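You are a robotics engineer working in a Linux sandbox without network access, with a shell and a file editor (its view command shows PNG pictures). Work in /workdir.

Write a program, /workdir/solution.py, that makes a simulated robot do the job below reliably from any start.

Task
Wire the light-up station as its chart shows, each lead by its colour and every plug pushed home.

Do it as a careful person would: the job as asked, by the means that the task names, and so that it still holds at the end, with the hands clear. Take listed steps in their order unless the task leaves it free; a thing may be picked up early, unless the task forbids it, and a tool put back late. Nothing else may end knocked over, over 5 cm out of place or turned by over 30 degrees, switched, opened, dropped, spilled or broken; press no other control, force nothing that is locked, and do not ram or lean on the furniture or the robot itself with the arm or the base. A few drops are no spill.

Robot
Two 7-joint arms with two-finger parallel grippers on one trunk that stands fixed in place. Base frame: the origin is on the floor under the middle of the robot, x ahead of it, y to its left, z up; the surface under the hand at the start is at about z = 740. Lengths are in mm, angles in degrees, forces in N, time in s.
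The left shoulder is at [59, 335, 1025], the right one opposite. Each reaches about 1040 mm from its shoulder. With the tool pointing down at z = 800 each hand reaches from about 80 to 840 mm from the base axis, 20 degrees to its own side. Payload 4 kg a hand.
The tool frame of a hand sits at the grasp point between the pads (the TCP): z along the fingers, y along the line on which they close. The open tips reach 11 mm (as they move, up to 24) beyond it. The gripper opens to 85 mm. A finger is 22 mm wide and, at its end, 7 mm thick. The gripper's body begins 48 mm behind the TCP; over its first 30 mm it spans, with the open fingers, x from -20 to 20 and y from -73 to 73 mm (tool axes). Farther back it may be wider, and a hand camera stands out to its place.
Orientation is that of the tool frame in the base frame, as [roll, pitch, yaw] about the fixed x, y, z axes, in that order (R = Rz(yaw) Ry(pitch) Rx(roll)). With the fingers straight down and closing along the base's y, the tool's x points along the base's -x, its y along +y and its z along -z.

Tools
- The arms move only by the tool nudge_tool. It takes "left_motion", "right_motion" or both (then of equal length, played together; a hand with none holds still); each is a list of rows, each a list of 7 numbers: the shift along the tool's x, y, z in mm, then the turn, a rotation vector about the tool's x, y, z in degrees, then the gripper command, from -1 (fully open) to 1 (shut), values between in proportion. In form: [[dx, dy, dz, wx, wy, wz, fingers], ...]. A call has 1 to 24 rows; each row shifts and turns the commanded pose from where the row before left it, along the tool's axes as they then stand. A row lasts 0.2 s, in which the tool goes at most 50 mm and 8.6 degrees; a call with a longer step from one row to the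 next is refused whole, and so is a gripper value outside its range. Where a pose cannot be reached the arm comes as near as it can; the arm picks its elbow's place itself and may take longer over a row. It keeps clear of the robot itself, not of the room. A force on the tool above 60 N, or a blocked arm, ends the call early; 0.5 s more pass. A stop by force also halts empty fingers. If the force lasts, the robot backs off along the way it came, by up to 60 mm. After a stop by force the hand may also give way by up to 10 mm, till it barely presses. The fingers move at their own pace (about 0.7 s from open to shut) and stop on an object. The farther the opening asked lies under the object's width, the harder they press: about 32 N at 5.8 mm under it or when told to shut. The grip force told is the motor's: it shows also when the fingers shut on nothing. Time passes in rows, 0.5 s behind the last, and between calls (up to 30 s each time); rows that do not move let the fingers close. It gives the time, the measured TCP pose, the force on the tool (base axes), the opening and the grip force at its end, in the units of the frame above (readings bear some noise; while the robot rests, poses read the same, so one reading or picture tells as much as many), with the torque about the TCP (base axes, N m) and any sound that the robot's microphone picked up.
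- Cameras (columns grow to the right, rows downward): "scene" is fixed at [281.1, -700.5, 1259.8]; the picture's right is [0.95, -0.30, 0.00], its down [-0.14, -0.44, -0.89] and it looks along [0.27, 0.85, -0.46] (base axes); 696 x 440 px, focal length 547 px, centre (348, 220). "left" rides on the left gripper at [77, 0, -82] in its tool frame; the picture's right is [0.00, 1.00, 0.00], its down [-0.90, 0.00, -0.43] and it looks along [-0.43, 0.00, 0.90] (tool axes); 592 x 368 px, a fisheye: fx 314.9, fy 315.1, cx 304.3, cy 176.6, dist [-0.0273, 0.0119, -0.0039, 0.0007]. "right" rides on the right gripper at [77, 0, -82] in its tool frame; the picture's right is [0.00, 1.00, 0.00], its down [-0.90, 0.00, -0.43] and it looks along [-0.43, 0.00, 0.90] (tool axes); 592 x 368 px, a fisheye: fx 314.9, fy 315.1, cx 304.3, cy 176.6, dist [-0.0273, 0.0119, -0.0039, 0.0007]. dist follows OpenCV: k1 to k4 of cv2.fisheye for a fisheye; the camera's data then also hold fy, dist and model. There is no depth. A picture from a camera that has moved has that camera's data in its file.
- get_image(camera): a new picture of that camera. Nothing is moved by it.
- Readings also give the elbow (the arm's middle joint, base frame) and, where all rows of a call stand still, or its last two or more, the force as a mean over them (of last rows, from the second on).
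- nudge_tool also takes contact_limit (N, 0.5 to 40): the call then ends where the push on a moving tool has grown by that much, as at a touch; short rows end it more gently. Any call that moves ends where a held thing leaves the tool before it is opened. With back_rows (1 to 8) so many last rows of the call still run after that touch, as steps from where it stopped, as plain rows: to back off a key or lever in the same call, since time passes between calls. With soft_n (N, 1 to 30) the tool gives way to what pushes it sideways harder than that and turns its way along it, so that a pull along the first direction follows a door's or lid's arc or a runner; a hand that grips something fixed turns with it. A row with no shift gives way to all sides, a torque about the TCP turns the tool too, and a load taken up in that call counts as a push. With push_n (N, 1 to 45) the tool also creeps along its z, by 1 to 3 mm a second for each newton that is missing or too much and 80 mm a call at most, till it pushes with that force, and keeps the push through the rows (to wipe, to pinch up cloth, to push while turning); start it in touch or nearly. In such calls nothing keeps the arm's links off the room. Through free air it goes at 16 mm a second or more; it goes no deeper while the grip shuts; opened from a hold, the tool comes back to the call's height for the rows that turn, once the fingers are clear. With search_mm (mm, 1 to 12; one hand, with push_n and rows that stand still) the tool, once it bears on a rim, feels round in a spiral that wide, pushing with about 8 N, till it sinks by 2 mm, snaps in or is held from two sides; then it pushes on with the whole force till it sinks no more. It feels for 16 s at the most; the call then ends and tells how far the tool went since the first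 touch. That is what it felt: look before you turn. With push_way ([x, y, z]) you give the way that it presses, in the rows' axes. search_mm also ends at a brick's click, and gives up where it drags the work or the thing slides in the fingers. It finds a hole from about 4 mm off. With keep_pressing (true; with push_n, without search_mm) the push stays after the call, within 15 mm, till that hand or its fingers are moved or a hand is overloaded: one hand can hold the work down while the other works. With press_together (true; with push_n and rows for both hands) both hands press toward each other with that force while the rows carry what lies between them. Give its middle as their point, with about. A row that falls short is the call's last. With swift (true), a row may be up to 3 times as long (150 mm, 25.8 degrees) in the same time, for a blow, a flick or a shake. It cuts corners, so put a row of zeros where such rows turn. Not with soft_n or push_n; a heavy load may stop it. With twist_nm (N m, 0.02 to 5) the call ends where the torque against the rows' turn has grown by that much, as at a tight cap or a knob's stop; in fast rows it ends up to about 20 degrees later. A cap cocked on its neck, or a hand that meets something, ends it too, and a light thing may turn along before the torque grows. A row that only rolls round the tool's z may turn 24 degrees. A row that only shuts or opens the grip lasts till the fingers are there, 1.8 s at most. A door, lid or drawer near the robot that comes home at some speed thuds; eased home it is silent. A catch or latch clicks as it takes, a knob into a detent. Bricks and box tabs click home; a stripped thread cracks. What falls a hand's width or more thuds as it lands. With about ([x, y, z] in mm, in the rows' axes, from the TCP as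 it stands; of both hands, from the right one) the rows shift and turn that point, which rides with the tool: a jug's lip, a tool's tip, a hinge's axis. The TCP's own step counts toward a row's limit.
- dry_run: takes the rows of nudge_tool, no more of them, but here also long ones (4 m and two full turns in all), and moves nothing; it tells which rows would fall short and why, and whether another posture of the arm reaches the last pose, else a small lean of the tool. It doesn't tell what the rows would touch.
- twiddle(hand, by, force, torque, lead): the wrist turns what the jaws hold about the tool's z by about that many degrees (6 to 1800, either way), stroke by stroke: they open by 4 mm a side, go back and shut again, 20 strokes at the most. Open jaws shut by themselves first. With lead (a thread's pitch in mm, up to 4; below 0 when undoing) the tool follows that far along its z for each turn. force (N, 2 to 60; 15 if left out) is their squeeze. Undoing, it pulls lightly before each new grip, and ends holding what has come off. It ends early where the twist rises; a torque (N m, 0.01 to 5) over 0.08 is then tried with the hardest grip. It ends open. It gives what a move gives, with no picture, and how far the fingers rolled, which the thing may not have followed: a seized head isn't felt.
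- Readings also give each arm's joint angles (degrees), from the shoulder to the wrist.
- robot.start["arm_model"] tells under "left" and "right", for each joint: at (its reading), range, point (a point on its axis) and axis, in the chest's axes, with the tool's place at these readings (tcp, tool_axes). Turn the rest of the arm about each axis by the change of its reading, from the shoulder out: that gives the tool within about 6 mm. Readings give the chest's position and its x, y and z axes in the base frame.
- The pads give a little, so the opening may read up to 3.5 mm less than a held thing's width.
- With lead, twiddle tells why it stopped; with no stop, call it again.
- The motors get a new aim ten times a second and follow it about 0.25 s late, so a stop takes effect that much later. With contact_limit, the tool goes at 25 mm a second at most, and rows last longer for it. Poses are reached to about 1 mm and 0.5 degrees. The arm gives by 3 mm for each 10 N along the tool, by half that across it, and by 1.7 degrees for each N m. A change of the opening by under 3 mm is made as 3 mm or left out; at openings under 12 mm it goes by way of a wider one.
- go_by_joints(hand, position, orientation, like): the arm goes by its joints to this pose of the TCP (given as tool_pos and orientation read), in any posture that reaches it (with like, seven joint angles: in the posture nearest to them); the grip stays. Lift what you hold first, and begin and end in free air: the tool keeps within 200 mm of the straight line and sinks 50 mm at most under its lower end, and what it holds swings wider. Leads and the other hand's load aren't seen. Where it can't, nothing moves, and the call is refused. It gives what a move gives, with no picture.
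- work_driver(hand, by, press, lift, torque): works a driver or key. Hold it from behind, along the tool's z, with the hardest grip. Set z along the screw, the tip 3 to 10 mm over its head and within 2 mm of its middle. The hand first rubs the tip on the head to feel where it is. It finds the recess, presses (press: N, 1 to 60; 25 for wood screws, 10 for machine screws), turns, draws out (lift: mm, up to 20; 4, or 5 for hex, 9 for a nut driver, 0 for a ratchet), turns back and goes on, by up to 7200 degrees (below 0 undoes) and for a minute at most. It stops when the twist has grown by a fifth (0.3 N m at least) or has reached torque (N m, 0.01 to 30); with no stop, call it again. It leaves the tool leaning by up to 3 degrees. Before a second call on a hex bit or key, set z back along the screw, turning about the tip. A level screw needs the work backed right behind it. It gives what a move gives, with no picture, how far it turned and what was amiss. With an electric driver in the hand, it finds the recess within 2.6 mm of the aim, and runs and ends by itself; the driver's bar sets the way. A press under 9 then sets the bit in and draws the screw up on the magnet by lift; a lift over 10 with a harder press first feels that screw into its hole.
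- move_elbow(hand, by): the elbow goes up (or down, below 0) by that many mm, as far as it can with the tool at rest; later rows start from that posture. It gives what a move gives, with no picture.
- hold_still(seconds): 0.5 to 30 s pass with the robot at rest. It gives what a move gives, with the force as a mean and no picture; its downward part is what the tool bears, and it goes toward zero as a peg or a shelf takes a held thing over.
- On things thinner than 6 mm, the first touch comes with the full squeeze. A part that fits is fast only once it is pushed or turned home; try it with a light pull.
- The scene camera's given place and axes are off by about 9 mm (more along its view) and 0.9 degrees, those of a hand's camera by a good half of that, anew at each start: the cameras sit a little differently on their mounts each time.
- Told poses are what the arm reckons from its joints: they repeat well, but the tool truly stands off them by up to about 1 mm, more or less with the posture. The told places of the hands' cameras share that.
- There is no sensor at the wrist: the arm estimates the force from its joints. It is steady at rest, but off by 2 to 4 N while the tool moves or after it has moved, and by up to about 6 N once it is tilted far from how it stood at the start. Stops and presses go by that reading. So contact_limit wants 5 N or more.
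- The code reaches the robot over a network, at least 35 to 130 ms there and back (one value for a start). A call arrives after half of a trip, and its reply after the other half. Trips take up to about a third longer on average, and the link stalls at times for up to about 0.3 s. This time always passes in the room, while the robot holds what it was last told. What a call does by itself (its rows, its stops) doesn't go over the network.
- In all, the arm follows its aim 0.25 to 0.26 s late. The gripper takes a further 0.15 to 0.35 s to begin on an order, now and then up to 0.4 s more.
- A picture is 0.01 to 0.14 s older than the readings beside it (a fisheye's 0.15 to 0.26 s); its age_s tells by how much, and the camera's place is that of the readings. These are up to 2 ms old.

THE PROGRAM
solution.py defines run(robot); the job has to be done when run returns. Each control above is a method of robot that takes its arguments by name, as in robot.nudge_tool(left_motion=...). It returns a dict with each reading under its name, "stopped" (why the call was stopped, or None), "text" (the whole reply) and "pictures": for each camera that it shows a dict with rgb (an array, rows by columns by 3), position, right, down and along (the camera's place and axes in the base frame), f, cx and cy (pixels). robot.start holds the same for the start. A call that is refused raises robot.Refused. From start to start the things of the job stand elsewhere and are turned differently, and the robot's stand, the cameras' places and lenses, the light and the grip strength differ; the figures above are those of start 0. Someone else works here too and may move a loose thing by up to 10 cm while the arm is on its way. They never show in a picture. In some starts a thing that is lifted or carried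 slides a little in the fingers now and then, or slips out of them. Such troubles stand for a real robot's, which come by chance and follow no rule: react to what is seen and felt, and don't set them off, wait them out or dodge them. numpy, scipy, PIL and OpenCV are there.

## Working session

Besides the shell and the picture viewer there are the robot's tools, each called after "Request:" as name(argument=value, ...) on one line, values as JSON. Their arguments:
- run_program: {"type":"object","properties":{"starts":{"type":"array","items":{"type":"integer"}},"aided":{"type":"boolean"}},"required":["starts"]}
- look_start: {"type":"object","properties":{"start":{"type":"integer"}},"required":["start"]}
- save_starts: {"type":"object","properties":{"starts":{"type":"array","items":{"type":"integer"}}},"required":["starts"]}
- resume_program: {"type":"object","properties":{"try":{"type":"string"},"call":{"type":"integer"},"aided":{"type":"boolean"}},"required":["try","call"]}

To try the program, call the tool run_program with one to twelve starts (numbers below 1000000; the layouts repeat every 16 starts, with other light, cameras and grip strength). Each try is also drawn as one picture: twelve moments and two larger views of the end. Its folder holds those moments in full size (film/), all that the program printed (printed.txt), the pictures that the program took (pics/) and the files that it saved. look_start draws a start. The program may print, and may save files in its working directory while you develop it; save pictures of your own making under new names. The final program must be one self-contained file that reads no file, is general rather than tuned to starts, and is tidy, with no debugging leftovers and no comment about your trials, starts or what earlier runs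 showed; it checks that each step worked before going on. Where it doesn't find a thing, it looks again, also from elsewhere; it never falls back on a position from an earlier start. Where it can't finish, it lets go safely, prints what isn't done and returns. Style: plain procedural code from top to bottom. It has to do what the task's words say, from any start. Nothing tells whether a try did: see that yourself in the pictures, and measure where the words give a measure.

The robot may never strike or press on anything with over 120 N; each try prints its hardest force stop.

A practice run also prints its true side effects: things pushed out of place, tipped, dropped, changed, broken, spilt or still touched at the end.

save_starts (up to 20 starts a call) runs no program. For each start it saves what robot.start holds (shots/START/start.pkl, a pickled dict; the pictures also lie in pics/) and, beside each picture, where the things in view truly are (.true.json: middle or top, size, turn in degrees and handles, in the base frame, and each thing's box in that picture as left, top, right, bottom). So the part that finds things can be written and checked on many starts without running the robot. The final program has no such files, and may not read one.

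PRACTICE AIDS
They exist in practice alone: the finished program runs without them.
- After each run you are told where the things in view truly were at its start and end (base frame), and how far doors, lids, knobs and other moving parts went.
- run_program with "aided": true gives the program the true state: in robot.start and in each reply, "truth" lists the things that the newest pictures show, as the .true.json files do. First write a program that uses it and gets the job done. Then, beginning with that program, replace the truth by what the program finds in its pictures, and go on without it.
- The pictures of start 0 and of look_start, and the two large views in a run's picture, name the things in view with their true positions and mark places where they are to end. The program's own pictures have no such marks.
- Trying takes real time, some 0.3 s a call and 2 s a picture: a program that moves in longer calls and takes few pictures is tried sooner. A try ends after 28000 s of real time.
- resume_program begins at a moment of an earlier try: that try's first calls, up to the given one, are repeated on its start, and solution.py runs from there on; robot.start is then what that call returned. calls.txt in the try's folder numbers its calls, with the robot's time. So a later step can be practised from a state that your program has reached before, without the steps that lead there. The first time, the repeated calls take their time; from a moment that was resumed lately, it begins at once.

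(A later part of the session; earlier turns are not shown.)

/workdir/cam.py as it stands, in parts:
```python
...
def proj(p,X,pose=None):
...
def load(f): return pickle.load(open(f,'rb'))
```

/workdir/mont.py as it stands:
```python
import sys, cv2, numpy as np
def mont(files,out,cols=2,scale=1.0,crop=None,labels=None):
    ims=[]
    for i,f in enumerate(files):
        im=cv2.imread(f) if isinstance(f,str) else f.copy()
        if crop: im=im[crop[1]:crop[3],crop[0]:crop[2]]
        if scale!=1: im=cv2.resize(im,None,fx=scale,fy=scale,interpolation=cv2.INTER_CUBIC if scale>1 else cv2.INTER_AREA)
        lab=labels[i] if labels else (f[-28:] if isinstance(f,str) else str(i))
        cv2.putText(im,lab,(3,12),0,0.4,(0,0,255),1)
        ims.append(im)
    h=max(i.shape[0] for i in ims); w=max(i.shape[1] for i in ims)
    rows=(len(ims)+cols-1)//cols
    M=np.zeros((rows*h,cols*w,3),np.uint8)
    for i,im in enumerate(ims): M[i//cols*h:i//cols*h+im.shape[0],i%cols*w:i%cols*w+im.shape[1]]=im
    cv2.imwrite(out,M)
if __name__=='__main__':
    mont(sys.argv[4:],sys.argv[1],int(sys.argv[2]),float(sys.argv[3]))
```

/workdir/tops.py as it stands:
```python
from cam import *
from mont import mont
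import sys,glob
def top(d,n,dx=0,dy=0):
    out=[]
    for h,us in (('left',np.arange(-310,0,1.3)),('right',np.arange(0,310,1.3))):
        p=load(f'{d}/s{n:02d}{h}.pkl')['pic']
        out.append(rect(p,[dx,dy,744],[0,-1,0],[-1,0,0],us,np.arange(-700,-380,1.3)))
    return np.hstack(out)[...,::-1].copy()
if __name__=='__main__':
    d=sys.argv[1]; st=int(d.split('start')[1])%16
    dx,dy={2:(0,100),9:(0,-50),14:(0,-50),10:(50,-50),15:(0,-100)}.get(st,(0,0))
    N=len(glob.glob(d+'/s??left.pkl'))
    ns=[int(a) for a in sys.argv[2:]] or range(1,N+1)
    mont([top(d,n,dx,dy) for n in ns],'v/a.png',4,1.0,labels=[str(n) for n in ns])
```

Request:
run_program(starts=[0,2,10,12], aided=true)

```text
start 0: the program ran to its end; ended at 944 s after 525 calls; force stops 1, the hardest at 60 N; side effects: none; picture: runs/010_start0/film.png
truly, at the start (base frame, mm): red lead middle [613.0, -26.0, 742.0]; red plug middle [619.0, 176.0, 746.0], turned -2.0 degrees; red plug middle [607.0, -227.0, 746.0], turned 178.0 degrees; blue lead middle [532.0, -34.0, 744.0]; blue plug middle [537.0, 166.0, 746.0], turned -4.0 degrees; blue plug middle [527.0, -235.0, 745.0], turned 176.0 degrees; black lead middle [541.0, 62.0, 742.0]; black plug middle [598.0, 252.0, 746.0], turned -13.0 degrees; black plug middle [505.0, -134.0, 746.0], turned 179.0 degrees; yellow lead middle [466.0, 35.0, 742.0]; yellow plug middle [462.0, 238.0, 746.0], turned 1.0 degrees; yellow plug middle [469.0, -168.0, 746.0], turned -179.0 degrees; green lead middle [419.0, 46.0, 742.0]; green plug middle [401.0, 249.0, 745.0], turned 5.0 degrees; green plug middle [435.0, -157.0, 745.0], turned -175.0 degrees; brass guide plate middle [500.0, -445.0, 744.0], turned -86.0 degrees
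truly, at the end (base frame, mm): red lead middle [616.0, 149.0, 762.0]; red plug middle [609.0, 267.0, 746.0], turned -124.0 degrees; red plug middle [645.0, 66.0, 776.0], turned -90.0 degrees; blue lead middle [591.0, -125.0, 753.0]; blue plug middle [646.0, -66.0, 776.0], turned -90.0 degrees; blue plug middle [580.0, -259.0, 747.0], turned -99.0 degrees; black lead middle [582.0, 21.0, 746.0]; black plug middle [567.0, 129.0, 751.0], turned -52.0 degrees; black plug middle [541.0, 62.0, 748.0], turned 180.0 degrees; yellow lead middle [564.0, -72.0, 750.0]; yellow plug middle [648.0, -22.0, 776.0], turned -90.0 degrees; yellow plug middle [546.0, -196.0, 748.0], turned -113.0 degrees; green lead middle [572.0, -113.0, 763.0]; green plug middle [648.0, 22.0, 776.0], turned -90.0 degrees; green plug middle [648.0, -256.0, 776.0], turned -90.0 degrees; brass guide plate middle [500.0, -445.0, 744.0], turned -86.0 degrees
d its limit at 60 N (the readings are from
   seat [-6.  -2.3  0.1]
black 0 odd: [('red', (75, [738.0, 761.0])), ('black', (112, [737.0, 766.0])), ('black', (89, [744.0, 761.0]))]
   [538. 220. 746.] 16.0 left [16.  0.  0.] 611
   seat [-9.6  1.4  0. ]
black 0 odd: [('black', (115, [736.0, 768.0])), ('black', (87, [739.0, 759.0]))]
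   [560. 208. 746.] 28.0 left [28.  0.  0.] 611
   seat [-9.9  0.8  0.6]
blue 1 odd: [('black', (116, [736.0, 770.0])), ('black', (86, [739.0, 759.0]))]
   [535. 264. 746.] 89.0 left [89. 10.  0.] 676
blue 0 odd: [('black', (110, [737.0, 764.0])), ('black', (90, [740.0, 757.0]))]
   [ 502. -129.  746.] 39.0 right [-141.    0.    0.] 634
   seat [-7.8 -2.1  0.1]
    stopped in row 1 (right hand): the arm was blocked; the commanded pose is now the measured one
blue 0 odd: [('black', (110, [737.0, 764.0])), ('black', (90, [740.0, 757.0]))]
   [ 558. -118.  746.] -41.0 right [-41.   0.   0.] 634
   seat [-11.7   0.2  -2.2]
blue 0 odd: [('black', (110, [737.0, 764.0])), ('black', (90, [740.0, 757.0]))]
   [ 570. -121.  746.] -37.0 right [-37.   0.   0.] 634
   seat [-11.9   1.7  -1.8]
shift blue [ 574. -120.  746.] -98.0
yellow 1 odd: [('black', (110, [737.0, 764.0])), ('black', (89, [740.0, 757.0]))]
   [462. 235. 746.] 91.0 left [91.  0.  0.] 699
yellow 0 odd: [('black', (110, [737.0, 764.0]))]
   [ 496. -198.  746.] 107.0 right [-73.   0.   0.] 622
   seat [-10.7  -1.8  -1.3]
    stopped in row 1 (right hand): the arm was blocked; the commanded pose is now the measured one
yellow 0 odd: [('black', (110, [737.0, 764.0])), ('black', (90, [740.0, 757.0]))]
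   [ 546. -169.  746.] -18.0 right [-18.   0.   0.] 622
   seat [-11.3   1.9  -5.4]
yellow 0 odd: [('black', (110, [737.0, 764.0])), ('black', (90, [740.0, 757.0])), ('yellow', (90, [740.0, 758.0]))]
   [ 552. -176.  746.] -10.0 right [-10.   0.   0.] 622
   opening 18.4
shift blue [ 570. -212.  746.] -60.0
shift blue [ 570. -254.  746.] -18.0
shift blue [ 572. -257.  746.] -16.0
shift blue [ 574. -258.  746.] -16.0
shift blue [ 575. -259.  746.] -16.0
shift blue [ 577. -258.  746.] -18.0
green 1 odd: [('black', (110, [737.0, 764.0])), ('black', (90, [740.0, 755.0])), ('yellow', (90, [740.0, 758.0]))]
   [401. 246. 746.] 95.0 left [95.  0.  0.] 678
green 0 odd: [('black', (110, [737.0, 764.0])), ('black', (90, [740.0, 755.0])), ('yellow', (90, [740.0, 758.0]))]
   [ 435. -190.  746.] -54.0 right [-54.   0.   0.] 605
DONE [True, None, None, None, True, None, True, None, True, True]

start 2: the program ran to its end; ended at 739 s after 398 calls; force stops 0; side effects: none; picture: runs/010_start2/film.png
truly, at the start (base frame, mm): red lead middle [619.0, 96.0, 742.0]; red plug middle [606.0, 297.0, 746.0], turned 3.0 degrees; red plug middle [630.0, -105.0, 746.0], turned -177.0 degrees; blue lead middle [562.0, 81.0, 742.0]; blue plug middle [566.0, 282.0, 745.0], turned -1.0 degrees; blue plug middle [557.0, -120.0, 745.0], turned 179.0 degrees; black lead middle [505.0, 134.0, 742.0]; black plug middle [499.0, 335.0, 746.0], turned 2.0 degrees; black plug middle [510.0, -67.0, 746.0], turned -178.0 degrees; yellow lead middle [459.0, 105.0, 742.0]; yellow plug middle [458.0, 308.0, 746.0], turned 0.0 degrees; yellow plug middle [459.0, -98.0, 746.0], turned -180.0 degrees; green lead middle [415.0, 125.0, 742.0]; green plug middle [417.0, 328.0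, 745.0], turned -1.0 degrees; green plug middle [411.0, -79.0, 745.0], turned 179.0 degrees; brass guide plate middle [500.0, -345.0, 744.0], turned -86.0 degrees
truly, at the end (base frame, mm): red lead middle [616.0, 198.0, 753.0]; red plug middle [594.0, 325.0, 746.0], turned -10.0 degrees; red plug middle [646.0, 166.0, 776.0], turned -90.0 degrees; blue lead middle [563.0, 117.0, 750.0]; blue plug middle [562.0, 313.0, 745.0], turned -10.0 degrees; blue plug middle [646.0, -30.0, 776.0], turned -91.0 degrees; black lead middle [549.0, 240.0, 764.0]; black plug middle [646.0, 317.0, 776.0], turned -90.0 degrees; black plug middle [646.0, 210.0, 776.0], turned -90.0 degrees; yellow lead middle [511.0, 25.0, 752.0]; yellow plug middle [648.0, 78.0, 776.0], turned -90.0 degrees; yellow plug middle [466.0, -144.0, 747.0], turned 2.0 degrees; green lead middle [569.0, -16.0, 762.0]; green plug middle [648.0, 122.0, 776.0], turned -90.0 degrees; green plug middle [648.0, -156.0, 776.0], turned -90.0 degrees; brass guide plate middle [500.0, -345.0, 744.0], turned -86.0 degrees
53490481 0.79969539 6.5       ]
   opening 0.0
shift blue [566. 281. 746.] 40.0
   blocked [-0.26509519  0.49969539  5.9       ]
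   opening 0.0
shift blue [565. 281. 746.] 40.0
red 1 odd: []
   [ 593. -103.  746.] -90.0 left [90.  0.  0.] 692
red 0 odd: [('red', (90, [740.0, 756.0]))]
   [587. 323. 746.] 119.0 left [119.   0.   0.] 603
   blocked [-0.36961924  0.54923941  6.2       ]
   opening 0.0
red 0 odd: []
   [589. 323. 746.] 88.0 left [88.  0.  0.] 603
   blocked [0.36979899 0.59878165 6.5       ]
   opening 0.0
red 0 odd: []
   [589. 323. 746.] 87.0 left [87.  0.  0.] 603
   blocked [4.67191249e-03 8.97259070e-01 7.20000000e+00]
   opening 0.0
blue 1 odd: []
   [563. 321. 746.] 89.0 left [89.  0.  0.] 672
   blocked [ 5.34904813e-01 -3.04609687e-04  6.60000000e+00]
   opening 0.0
blue 1 odd: []
   [563. 321. 746.] 89.0 left [89.  0.  0.] 672
   blocked [0.33490481 1.09969539 6.5       ]
   opening 0.0
blue 1 odd: []
   [563. 321. 746.] 89.0 left [89.  0.  0.] 672
   blocked [ 1.13490481 -0.10030461  6.4       ]
   opening 0.0
blue 0 odd: []
   [557. -80. 746.] -91.0 right [-91.   0.   0.] 674
shift red [594. 324. 746.] 40.0
   blocked [0.41286893 0.57537668 7.2       ]
   opening 0.0
shift red [594. 324. 746.] 40.0
   blocked [ 0.38161799 -0.33674563  7.3       ]
   opening 0.0
shift red [593. 324. 746.] 40.0
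   blocked [-0.21838201 -0.13674563  7.3       ]
   opening 0.0
shift red [593. 324. 746.] 40.0
   blocked [0.21286893 1.07537668 7.4       ]
   opening 0.0
shift red [593. 324. 746.] 40.0
   blocked [ 0.34729636 -0.33038449  7.5       ]
   opening 0.0
shift red [593. 324. 746.] 40.0
   blocked [-0.01838201  0.26325437  7.3       ]
   opening 0.0
black 1 odd: []
   [510. -66. 746.] -88.0 left [92.  0.  0.] 613
black 0 odd: []
   [496. 348. 746.] 126.0 left [126.   0.   0.] 600
yellow 1 odd: []
   [458. 305. 746.] 90.0 left [90.  0.  0.] 653
yellow 0 odd: [('yellow', (90, [740.0, 755.0]))]
   [ 467. -148.  746.] 89.0 left [89. 10.  0.] 680
   opening 12.0
yellow 0 odd: [('yellow', (90, [740.0, 755.0]))]
   [ 467. -148.  746.] 92.0 left [92. 10.  0.] 681
   opening 12.0
yellow 0 odd: [('yellow', (90, [740.0, 755.0]))]
   [ 466. -146.  746.] 91.0 left [91. 10.  0.] 679
   opening 12.0
green 1 odd: [('yellow', (90, [740.0, 755.0]))]
   [417. 325. 746.] 89.0 left [89.  0.  0.] 637
green 0 odd: [('yellow', (90, [740.0, 755.0]))]
   [ 402. -130.  746.] -80.0 right [-80.   0.   0.] 626
DONE [True, None, None, True, True, True, True, None, True, True]

start 10: the program ran to its end; ended at 667 s after 356 calls; force stops 0; side effects: none; picture: runs/010_start10/film.png
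truly, at the start (base frame, mm): red lead middle [669.0, -22.0, 742.0]; red plug middle [681.0, 179.0, 746.0], turned -4.0 degrees; red plug middle [655.0, -223.0, 746.0], turned 176.0 degrees; blue lead middle [599.0, -95.0, 742.0]; blue plug middle [607.0, 106.0, 745.0], turned -2.0 degrees; blue plug middle [590.0, -295.0, 745.0], turned 178.0 degrees; black lead middle [563.0, -31.0, 742.0]; black plug middle [561.0, 170.0, 746.0], turned 0.0 degrees; black plug middle [562.0, -233.0, 746.0], turned -180.0 degrees; yellow lead middle [518.0, -62.0, 742.0]; yellow plug middle [517.0, 141.0, 746.0], turned 0.0 degrees; yellow plug middle [517.0, -265.0, 746.0], turned -180.0 degrees; green lead middle [478.0, -10.0, 742.0]; green plug middle [484.0, 193.0, 745.0], turned -2.0 degrees; green plug middle [470.0, -214.0, 745.0], turned 178.0 degrees; brass guide plate middle [550.0, -495.0, 744.0], turned -86.0 degrees
truly, at the end (base frame, mm): red lead middle [663.0, 68.0, 752.0]; red plug middle [625.0, 202.0, 746.0], turned 4.0 degrees; red plug middle [696.0, 16.0, 776.0], turned -90.0 degrees; blue lead middle [599.0, -129.0, 760.0]; blue plug middle [695.0, -115.0, 776.0], turned -91.0 degrees; blue plug middle [696.0, -180.0, 776.0], turned -89.0 degrees; black lead middle [605.0, 60.0, 762.0]; black plug middle [552.0, 170.0, 746.0], turned -35.0 degrees; black plug middle [696.0, 60.0, 776.0], turned -90.0 degrees; yellow lead middle [599.0, -146.0, 761.0]; yellow plug middle [698.0, -72.0, 776.0], turned -90.0 degrees; yellow plug middle [698.0, -222.0, 776.0], turned -90.0 degrees; green lead middle [619.0, -159.0, 768.0]; green plug middle [698.0, -28.0, 776.0], turned -90.0 degrees; green plug middle [698.0, -306.0, 776.0], turned -90.0 degrees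; brass guide plate middle [550.0, -495.0, 744.0], turned -86.0 degrees
rake red
shift blue [607. 105. 746.] 66.0
red 1 odd: []
   [ 655. -221.  746.] -94.0 right [-94.  10.   0.] 689
red 0 odd: []
   [626. 200. 746.] 98.0 left [98.  0.  0.] 683
   blocked [ 0.2216538  -0.31946386  6.6       ]
   opening 0.0
red 0 odd: []
   [625. 201. 746.] 96.0 left [96.  0.  0.] 683
   blocked [0.19094307 0.88904379 7.        ]
   opening 0.0
red 0 odd: []
   [625. 201. 746.] 95.0 left [95.  0.  0.] 683
   blocked [0.22568851 0.6923894  7.1       ]
   opening 0.0
blue 1 odd: []
   [606. 171. 746.] 88.0 left [88. 20.  0.] 701
   seat [-3.1 -0.2 -1.9]
blue 1 odd: [('blue', (85, [739.0, 754.0]))]
   [ 605. -118.  746.] -42.0 right [-42.   0.   0.] 686
blue 0 odd: []
   [ 600. -256.  746.] -59.0 right [-59.   0.   0.] 668
shift red [624. 201. 746.] 12.0
   blocked [0.06048705 0.1951281  7.        ]
   opening 0.0
shift red [625. 201. 746.] 12.0
   blocked [0.32568851 0.3923894  7.1       ]
   opening 0.0
shift red [625. 201. 746.] 12.0
   blocked [0.19532809 0.69725907 7.2       ]
   opening 0.0
shift red [624. 201. 746.] 12.0
   blocked [ 0.19532809 -0.20274093  7.1       ]
   opening 0.0
shift red [624. 201. 746.] 12.0
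   blocked [0.69532809 0.39725907 7.3       ]
    stopped in row 1 (left hand): the held thing left the tool; the commanded pose is now the measured o
   opening 0.0
shift red [624. 201. 746.] 12.0
   blocked [0.33020101 0.19878165 7.2       ]
    stopped in row 1 (left hand): the held thing left the tool; the commanded pose is now the measured o
   opening 0.0
black 1 odd: []
   [ 562. -232.  746.] -90.0 right [-90.  10.   0.] 713
black 0 odd: []
   [550. 166. 746.] 49.0 left [49.  0.  0.] 671
   blocked [0.01211806 0.40941916 7.3       ]
   opening 0.0
black 0 odd: []
   [551. 167. 746.] 36.0 left [36.  0.  0.] 671
   blocked [ 0.31803399 -0.8244295   7.3       ]
   opening 0.0
black 0 odd: []
   [551. 168. 746.] 47.0 left [47.  0.  0.] 671
   blocked [0.96399672 0.2627074  7.3       ]
   opening 0.0
yellow 1 odd: []
   [517. 138. 746.] 90.0 right [-90.   0.   0.] 701
yellow 0 odd: []
   [ 515. -295.  746.] -100.0 right [-100.    0.    0.] 659
green 1 odd: []
   [484. 190. 746.] 88.0 left [88. 10.  0.] 695
green 0 odd: []
   [ 467. -233.  746.] -62.0 right [-62.   0.   0.] 650
DONE [True, None, True, True, True, None, True, True, True, True]

start 12: the program ran to its end; ended at 782 s after 429 calls; force stops 0; side effects: none; picture: runs/010_start12/film.png
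truly, at the start (base frame, mm): red lead middle [635.0, -16.0, 742.0]; red plug middle [637.0, 185.0, 746.0], turned -1.0 degrees; red plug middle [632.0, -217.0, 746.0], turned 179.0 degrees; blue lead middle [537.0, 44.0, 742.0]; blue plug middle [525.0, 245.0, 745.0], turned 3.0 degrees; blue plug middle [547.0, -157.0, 745.0], turned -177.0 degrees; black lead middle [620.0, 52.0, 742.0]; black plug middle [628.0, 253.0, 746.0], turned -3.0 degrees; black plug middle [610.0, -149.0, 746.0], turned 178.0 degrees; yellow lead middle [456.0, 23.0, 742.0]; yellow plug middle [454.0, 226.0, 746.0], turned 0.0 degrees; yellow plug middle [456.0, -180.0, 746.0], turned -180.0 degrees; green lead middle [489.0, -46.0, 742.0]; green plug middle [486.0, 158.0, 745.0], turned 1.0 degrees; green plug middle [491.0, -249.0, 745.0], turned -179.0 degrees; brass guide plate middle [500.0, -445.0, 744.0], turned -86.0 degrees
truly, at the end (base frame, mm): red lead middle [578.0, 94.0, 751.0]; red plug middle [575.0, 207.0, 747.0], turned 129.0 degrees; red plug middle [551.0, 52.0, 758.0], turned -82.0 degrees; blue lead middle [543.0, -80.0, 759.0]; blue plug middle [646.0, -65.0, 776.0], turned -92.0 degrees; blue plug middle [646.0, -130.0, 776.0], turned -89.0 degrees; black lead middle [570.0, 103.0, 759.0]; black plug middle [587.0, 235.0, 746.0], turned -86.0 degrees; black plug middle [646.0, 110.0, 776.0], turned -90.0 degrees; yellow lead middle [546.0, -76.0, 758.0]; yellow plug middle [648.0, -21.0, 776.0], turned -91.0 degrees; yellow plug middle [568.0, -173.0, 751.0], turned -92.0 degrees; green lead middle [572.0, -117.0, 755.0]; green plug middle [648.0, 22.0, 776.0], turned -90.0 degrees; green plug middle [648.0, -256.0, 776.0], turned -90.0 degrees; brass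 guide plate middle [500.0, -445.0, 744.0], turned -86.0 degrees
int 6, 7 at its end (1 is 
   opening 0.0
    left hand out of reach, approached as far as the arm can: row 1 (row 1: joint 6, 7 at its end (1 is 
shift red [582. 212. 746.] 52.0
    left hand out of reach, approached as far as the arm can: row 16 (row 16: joint 6, 7 at its end (1 i
    left hand out of reach, approached as far as the arm can: row 1 (row 1: joint 6, 7 at its end (1 is 
    left hand out of reach, approached as far as the arm can: row 1 (row 1: joint 6, 7 at its end (1 is 
   opening 0.0
    left hand out of reach, approached as far as the arm can: row 1 (row 1: joint 6, 7 at its end (1 is 
black 1 odd: [('red', (89, [740.0, 758.0]))]
   [ 597. -147.  746.] -84.0 right [-84.  10.   0.] 703
black 0 odd: [('red', (68, [741.0, 774.0]))]
   [585. 235. 746.] 4.0 left [4. 0. 0.] 611
   blocked [0.0951281  0.13951295 7.2       ]
   opening 0.0
black 0 odd: [('red', (67, [741.0, 775.0]))]
   [586. 235. 746.] 3.0 left [3. 0. 0.] 611
   blocked [-2.74093049e-03  2.04671912e-01  7.30000000e+00]
   opening 0.0
black 0 odd: [('red', (67, [741.0, 775.0]))]
   [586. 235. 746.] 4.0 left [4. 0. 0.] 611
   blocked [-0.1048719  -0.36048705  7.        ]
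   opening 0.0
blue 1 odd: [('red', (66, [741.0, 775.0]))]
   [525. 242. 746.] 91.0 left [91. 10.  0.] 676
blue 0 odd: [('red', (87, [739.0, 754.0])), ('red', (64, [741.0, 777.0]))]
   [ 552. -174.  746.] -129.0 right [-129.    0.    0.] 634
green 1 odd: [('red', (87, [739.0, 754.0])), ('red', (67, [742.0, 775.0]))]
   [486. 204. 746.] 91.0 left [91.  0.  0.] 678
green 0 odd: [('red', (87, [739.0, 754.0])), ('red', (67, [742.0, 775.0]))]
   [ 495. -224.  746.] -94.0 right [-94.   0.   0.] 605
yellow 1 odd: [('red', (87, [739.0, 754.0])), ('red', (67, [742.0, 775.0]))]
   [454. 223. 746.] 90.0 left [90.  0.  0.] 699
yellow 0 odd: [('red', (87, [739.0, 754.0])), ('red', (67, [742.0, 775.0]))]
   [ 481. -212.  746.] 112.0 right [-68.   0.   0.] 622
   seat [-13.1  -1.6  -0.4]
    stopped in row 1 (right hand): the arm was blocked; the commanded pose is now the measured one
yellow 0 odd: [('red', (87, [739.0, 754.0])), ('red', (67, [742.0, 775.0])), ('yellow', (97, [739.0, 764.0]))]
   [ 561. -157.  746.] -2.0 right [-2.  0.  0.] 622
   seat [-18.8  -0.1  -3.6]
yellow 0 odd: [('red', (87, [739.0, 754.0])), ('red', (67, [742.0, 775.0])), ('yellow', (104, [738.0, 762.0]))]
   [ 572. -174.  746.] -6.0 right [-6.  0.  0.] 622
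   seat [-14.1   0.3  -1.5]
DONE [None, None, True, None, True, True, True, True, True, None]
```

```bash
cd /workdir && python3 tops.py runs/010_start2 1 2 3 4 9 10 11 14 21 22 23 24; head -12 runs/010_start2/printed.txt; sed -n 1,60p runs/010_start2/calls.txt | cut -c1-200 | tail -32
```

```text
rake red
rake red
shift blue [566. 281. 746.] 40.0
   blocked [0.53490481 0.79969539 6.5       ]
   opening 0.0
shift blue [566. 281. 746.] 40.0
   blocked [-0.26509519  0.49969539  5.9       ]
   opening 0.0
shift blue [565. 281. 746.] 40.0
red 1 odd: []
   [ 593. -103.  746.] -90.0 left [90.  0.  0.] 692
red 0 odd: [('red', (90, [740.0, 756.0]))]
29 52.8 s hold_still
30 52.8 s get_image
31 56.2 s nudge_tool
32 60.1 s nudge_tool
33 61.5 s nudge_tool
34 63.6 s nudge_tool
35 65.8 s nudge_tool
36 68.5 s nudge_tool
37 71.4 s nudge_tool
38 72.5 s hold_still
39 72.6 s get_image
40 74.9 s nudge_tool
41 77.2 s nudge_tool
42 78.3 s hold_still
43 78.4 s get_image
44 81.8 s nudge_tool
45 84.2 s nudge_tool
46 85.8 s nudge_tool
47 87.2 s nudge_tool
48 88.5 s nudge_tool
49 91.8 s nudge_tool
50 94.5 s nudge_tool
51 95.6 s hold_still
52 95.7 s get_image
53 98.6 s nudge_tool
54 101.7 s nudge_tool
55 102.8 s hold_still
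56 102.8 s get_image
57 106.2 s nudge_tool
58 109.3 s nudge_tool
59 110.9 s nudge_tool
60 112.1 s nudge_tool
```

View /workdir/v/a.png

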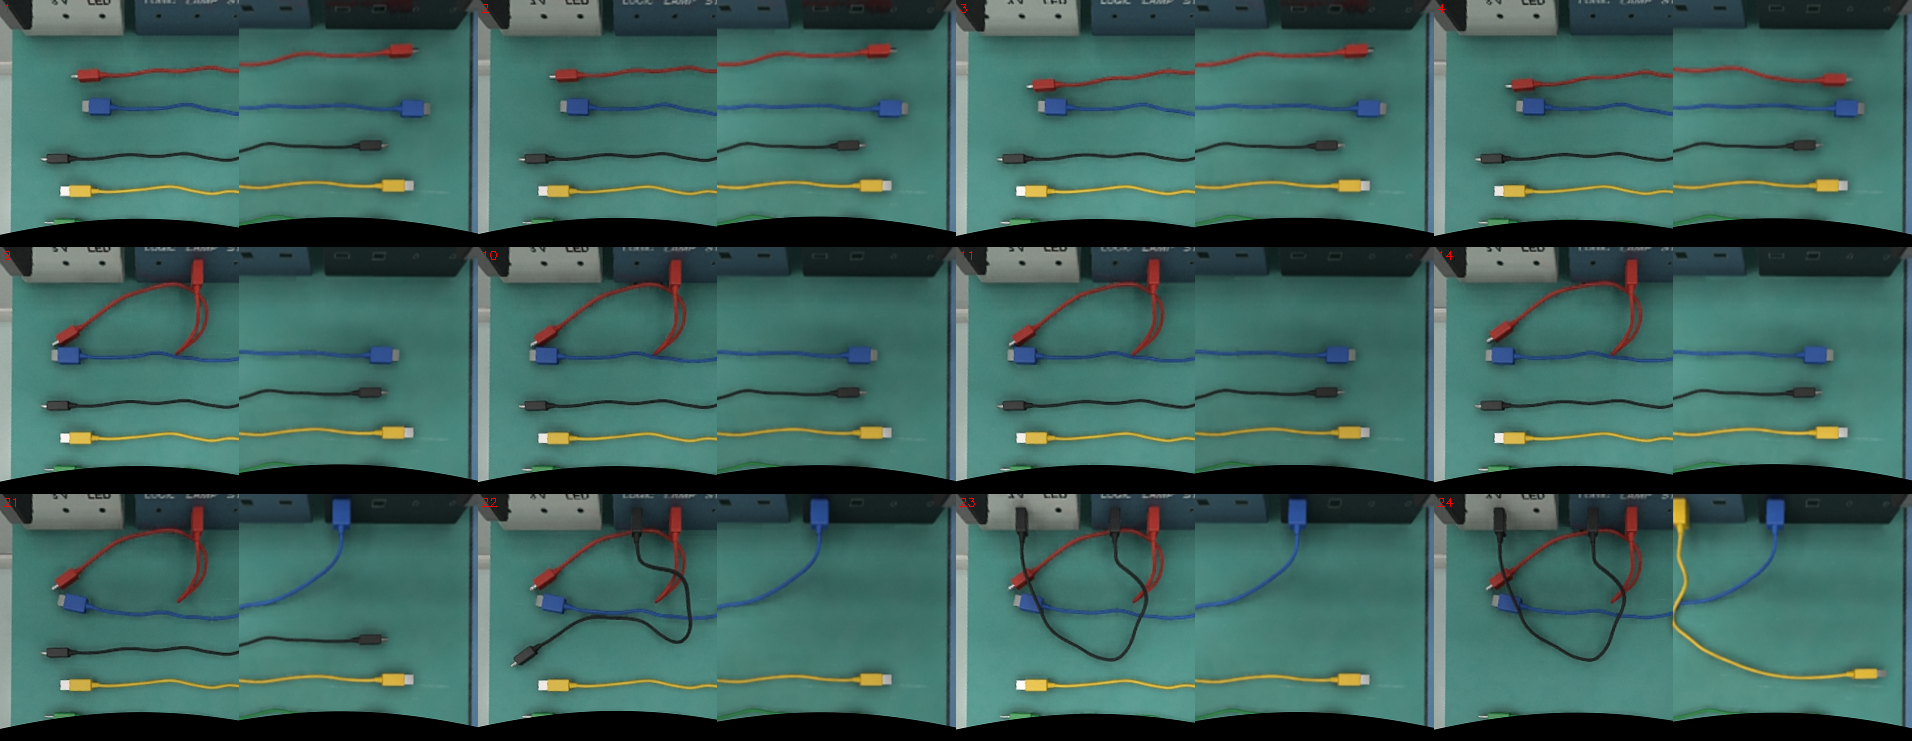

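```bash
cd /workdir && head -28 runs/009_start12/printed.txt; python3 tops.py runs/009_start12 1 2 3 4; python3 - <<'E'
from cam import *
from mont import mont
import glob
fs=sorted(glob.glob('runs/009_start12/red*.pkl'))[:9]
ims=[]
for f in fs:
    d=load(f); ims.append(d['pic']['rgb'][...,::-1].copy())
    print(f,d['r']['left_tool_pos'],[(t['centre'],t['yaw'],t['tilt']) for t in d['truth'] if t['name']=='red plug'])
mont(ims,'v/b.png',3,0.9,labels=[f[-12:] for f in fs])
E
```

```text
red 0 [637.0, 185.0, 746.0] 89.0 90 [740.0, 752.0]
  rake
red 0 [596.0, 188.0, 746.0] -81.0 90 [740.0, 752.0]
   left [99.  0.  0.] 621
   opening 12.0
   seat [-9.  -0.7 -0.9] False
red 0 [549.0, 168.0, 747.0] 39.0 90 [740.0, 753.0]
   left [39.  0.  0.] 621
   opening 12.0
   seat [-8.6  0.1 -2.4] False
red 0 [559.0, 173.0, 746.0] 36.0 90 [740.0, 752.0]
   left [36.  0.  0.] 621
   opening 12.0
   seat [-9.2 -0.4 -2.3] False
red 1 [560.0, 176.0, 746.0] 28.0 90 [740.0, 752.0]
   left [28.  0.  0.] 658
   opening 12.0
   seat [-11.2  -1.   -1.1] False
red 1 [545.0, 30.0, 757.0] 51.0 48 [736.0, 778.0]
ROLLED
   left [51.  0.  0.] 658
   blocked [ 0.85864078 -0.74570808 12.        ]
   opening 0.0
red 1 [548.0, 24.0, 752.0] 8.0 66 [736.0, 769.0]
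   left [8. 0. 0.] 658
   blocked [-0.81946386 -0.2216538   7.6       ]
   opening 0.0
red 1 [546.0, 14.0, 752.0] 32.0 72 [737.0, 768.0]
runs/009_start12/red01a.pkl [596.9, 189.9, 799.4] [([596.0, 188.0, 746.0], -171.0, 90), ([610.0, -212.0, 746.0], -9.0, 91)]
runs/009_start12/red01c.pkl [628.5, 174.7, 797.1] [([632.0, 176.0, 774.0], -90.0, 91), ([616.0, -180.0, 748.0], -9.0, 90)]
runs/009_start12/red02a.pkl [547.7, 166.8, 798.6] [([549.0, 168.0, 747.0], -51.0, 90), ([617.0, -181.0, 746.0], -24.0, 90)]
runs/009_start12/red02c.pkl [630.5, 175.2, 798.5] [([632.0, 176.0, 776.0], -90.0, 91), ([617.0, -178.0, 746.0], -106.0, 90)]
runs/009_start12/red03a.pkl [555.8, 172.8, 797.7] [([559.0, 173.0, 746.0], -54.0, 90), ([617.0, -179.0, 746.0], -54.0, 90)]
runs/009_start12/red03c.pkl [630.1, 175.8, 797.7] [([631.0, 177.0, 775.0], -90.0, 90), ([618.0, -176.0, 746.0], -138.0, 90)]
runs/009_start12/red10a.pkl [557.5, 176.3, 798.3] [([560.0, 176.0, 746.0], -62.0, 90), ([618.0, -176.0, 746.0], -73.0, 90)]
runs/009_start12/red10c.pkl [629.3, 66.3, 798.6] [([632.0, 67.0, 776.0], -90.0, 90), ([615.0, -179.0, 746.0], 168.0, 90)]
runs/009_start12/red11a.pkl [543.9, 28.8, 798.6] [([546.0, 30.0, 757.0], -40.0, 49), ([614.0, -183.0, 746.0], -16.0, 90)]
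```

View /workdir/v/b.png

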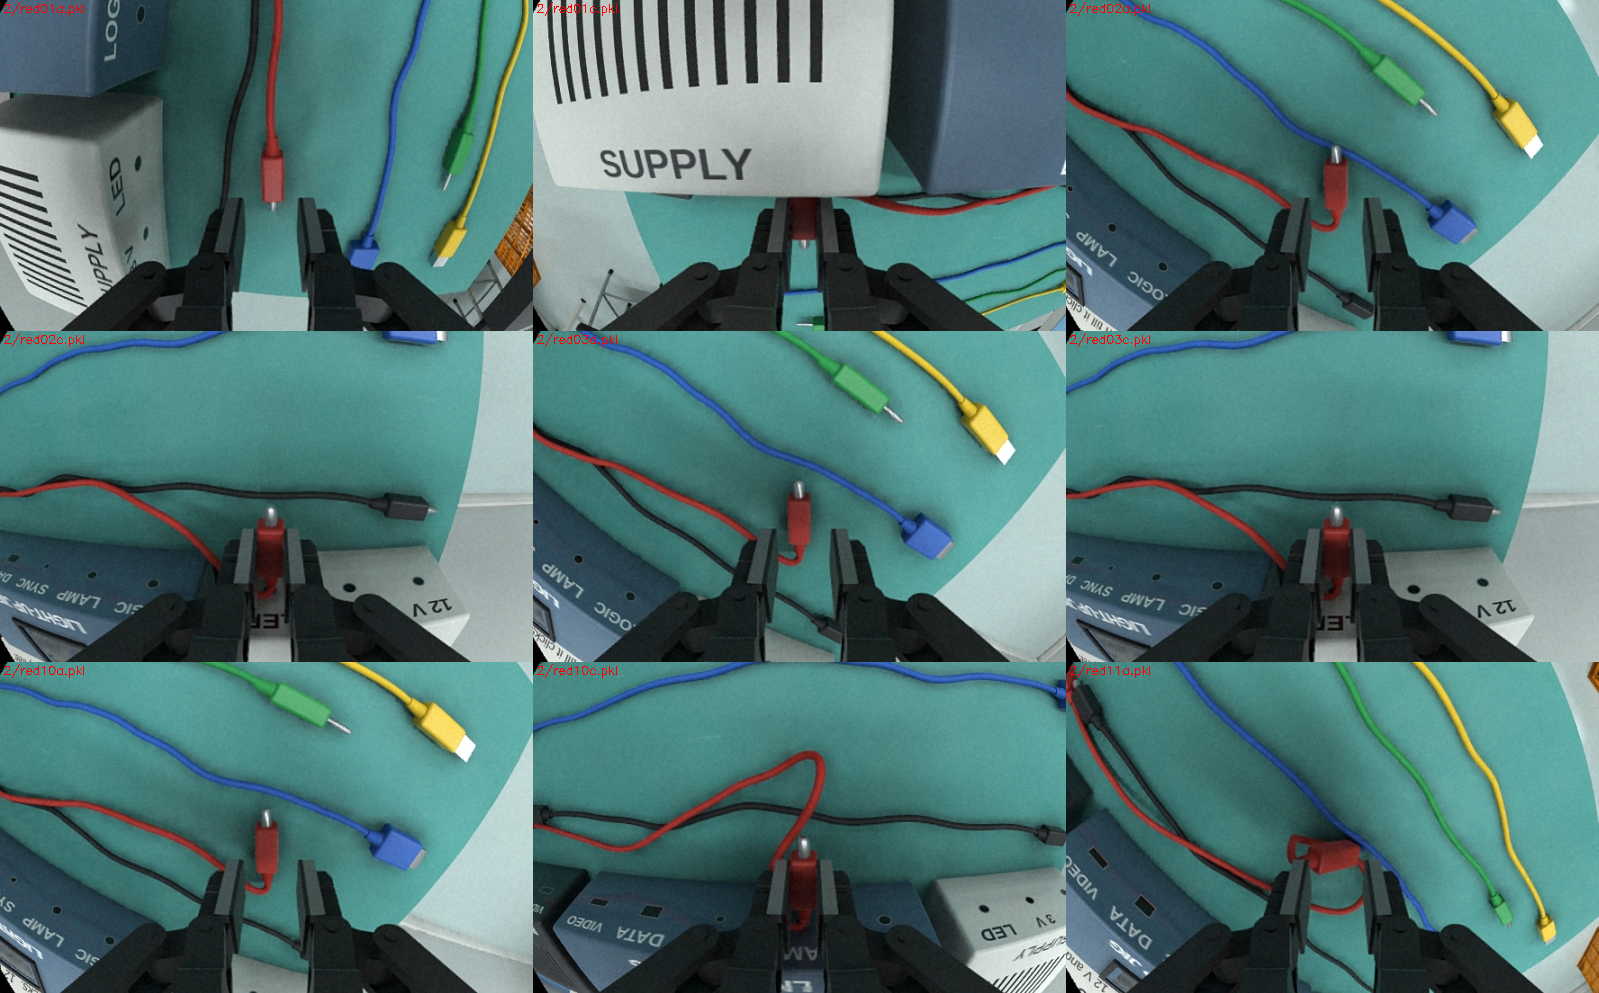

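```bash
cd /workdir && cat > cs2.py <<'E'
from cam import *
import json,glob
np.set_printoptions(precision=2,suppress=True,linewidth=200)
def matcol(rgb):
    im=cv2.GaussianBlur(rgb.astype(np.float32),(0,0),1)[::3,::3].reshape(-1,3)+2
    f=np.log(im[:,[0,2]]/im[:,1:2]); m=np.array([-0.57,-0.06])
    for r in (0.25,0.15,0.1):
        k=(np.hypot(*(f-m).T)<r)&(im[:,1]>50); m=np.median(f[k],0)
    return np.median(im[k],0)-2
rows={c:[] for c in('red','black','blue','yellow','green')}
mats=[]
for s in range(36):
    d=load(f'shots/{s}/start.pkl')
    for h in('left','right'):
        p=d['pictures'][h]; T=json.load(open(f'shots/{s}/pics/000_{h}.true.json'))
        T=T if isinstance(T,list) else T.get('truth',T.get('things'))
        m=matcol(p['rgb']); mats.append(m)
        im=cv2.GaussianBlur(p['rgb'].astype(np.float32),(0,0),1.2)
        for t in T:
            if 'plug' not in t['name']: continue
            col=t['name'].split()[0]
            u,v=proj(p,np.array(t['centre'],float)).round().astype(int)
            if not(12<u<580 and 12<v<200): continue
            w=im[v-9:v+10,u-9:u+10].reshape(-1,3)/m
            sc={'red':w[:,0]/w[:,1],'black':-w[:,1],'blue':w[:,2]/w[:,1],'yellow':w[:,0]/w[:,2],'green':w[:,1]/w[:,2]}[col]
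            rows[col].append(np.median(w[np.argsort(-sc)[:25]],0))
mats=np.array(mats); print('mat',np.percentile(mats,[0,10,50,90,100],axis=0).T, np.percentile(np.log(mats[:,[0,2]]/mats[:,1:2]),[0,50,100],axis=0).T)
for c,r in rows.items():
    r=np.array(r); print(c,len(r)); print(np.percentile(r,[2,15,50,85,98],axis=0).T); print(np.percentile(np.log(r[:,[0,2]]/r[:,1:2]),[2,15,50,85,98],axis=0).T)
E
python3 cs2.py
```

```text
mat [[ 60.98  67.18  76.57  87.75 100.63]
 [112.64 124.53 140.11 159.78 180.93]
 [106.35 116.83 131.24 150.58 166.25]] [[-0.67 -0.6  -0.48]
 [-0.13 -0.06 -0.01]]
red 65
[[1.7  1.88 2.16 2.32 2.42]
 [0.33 0.38 0.44 0.49 0.56]
 [0.32 0.37 0.43 0.48 0.58]]
[[ 1.37  1.52  1.58  1.64  1.66]
 [-0.06 -0.05 -0.03 -0.02  0.01]]
black 129
[[0.39 0.42 0.5  0.61 0.75]
 [0.27 0.3  0.35 0.42 0.5 ]
 [0.29 0.31 0.36 0.43 0.51]]
[[0.24 0.3  0.36 0.41 0.48]
 [0.   0.03 0.04 0.05 0.07]]
blue 132
[[0.51 0.58 0.7  0.8  0.83]
 [0.5  0.57 0.65 0.72 0.75]
 [0.99 1.1  1.25 1.36 1.42]]
[[-0.01  0.01  0.07  0.12  0.15]
 [ 0.61  0.63  0.65  0.67  0.69]]
yellow 136
[[2.14 2.34 2.61 2.92 3.02]
 [0.99 1.09 1.22 1.36 1.42]
 [0.3  0.35 0.44 0.56 0.62]]
[[ 0.71  0.75  0.77  0.78  0.8 ]
 [-1.24 -1.19 -1.02 -0.9  -0.79]]
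green 137
[[0.6  0.66 0.82 1.09 1.22]
 [0.8  0.91 1.02 1.15 1.22]
 [0.49 0.56 0.64 0.79 0.86]]
[[-0.36 -0.33 -0.2  -0.05  0.01]
 [-0.53 -0.5  -0.44 -0.38 -0.34]]
```

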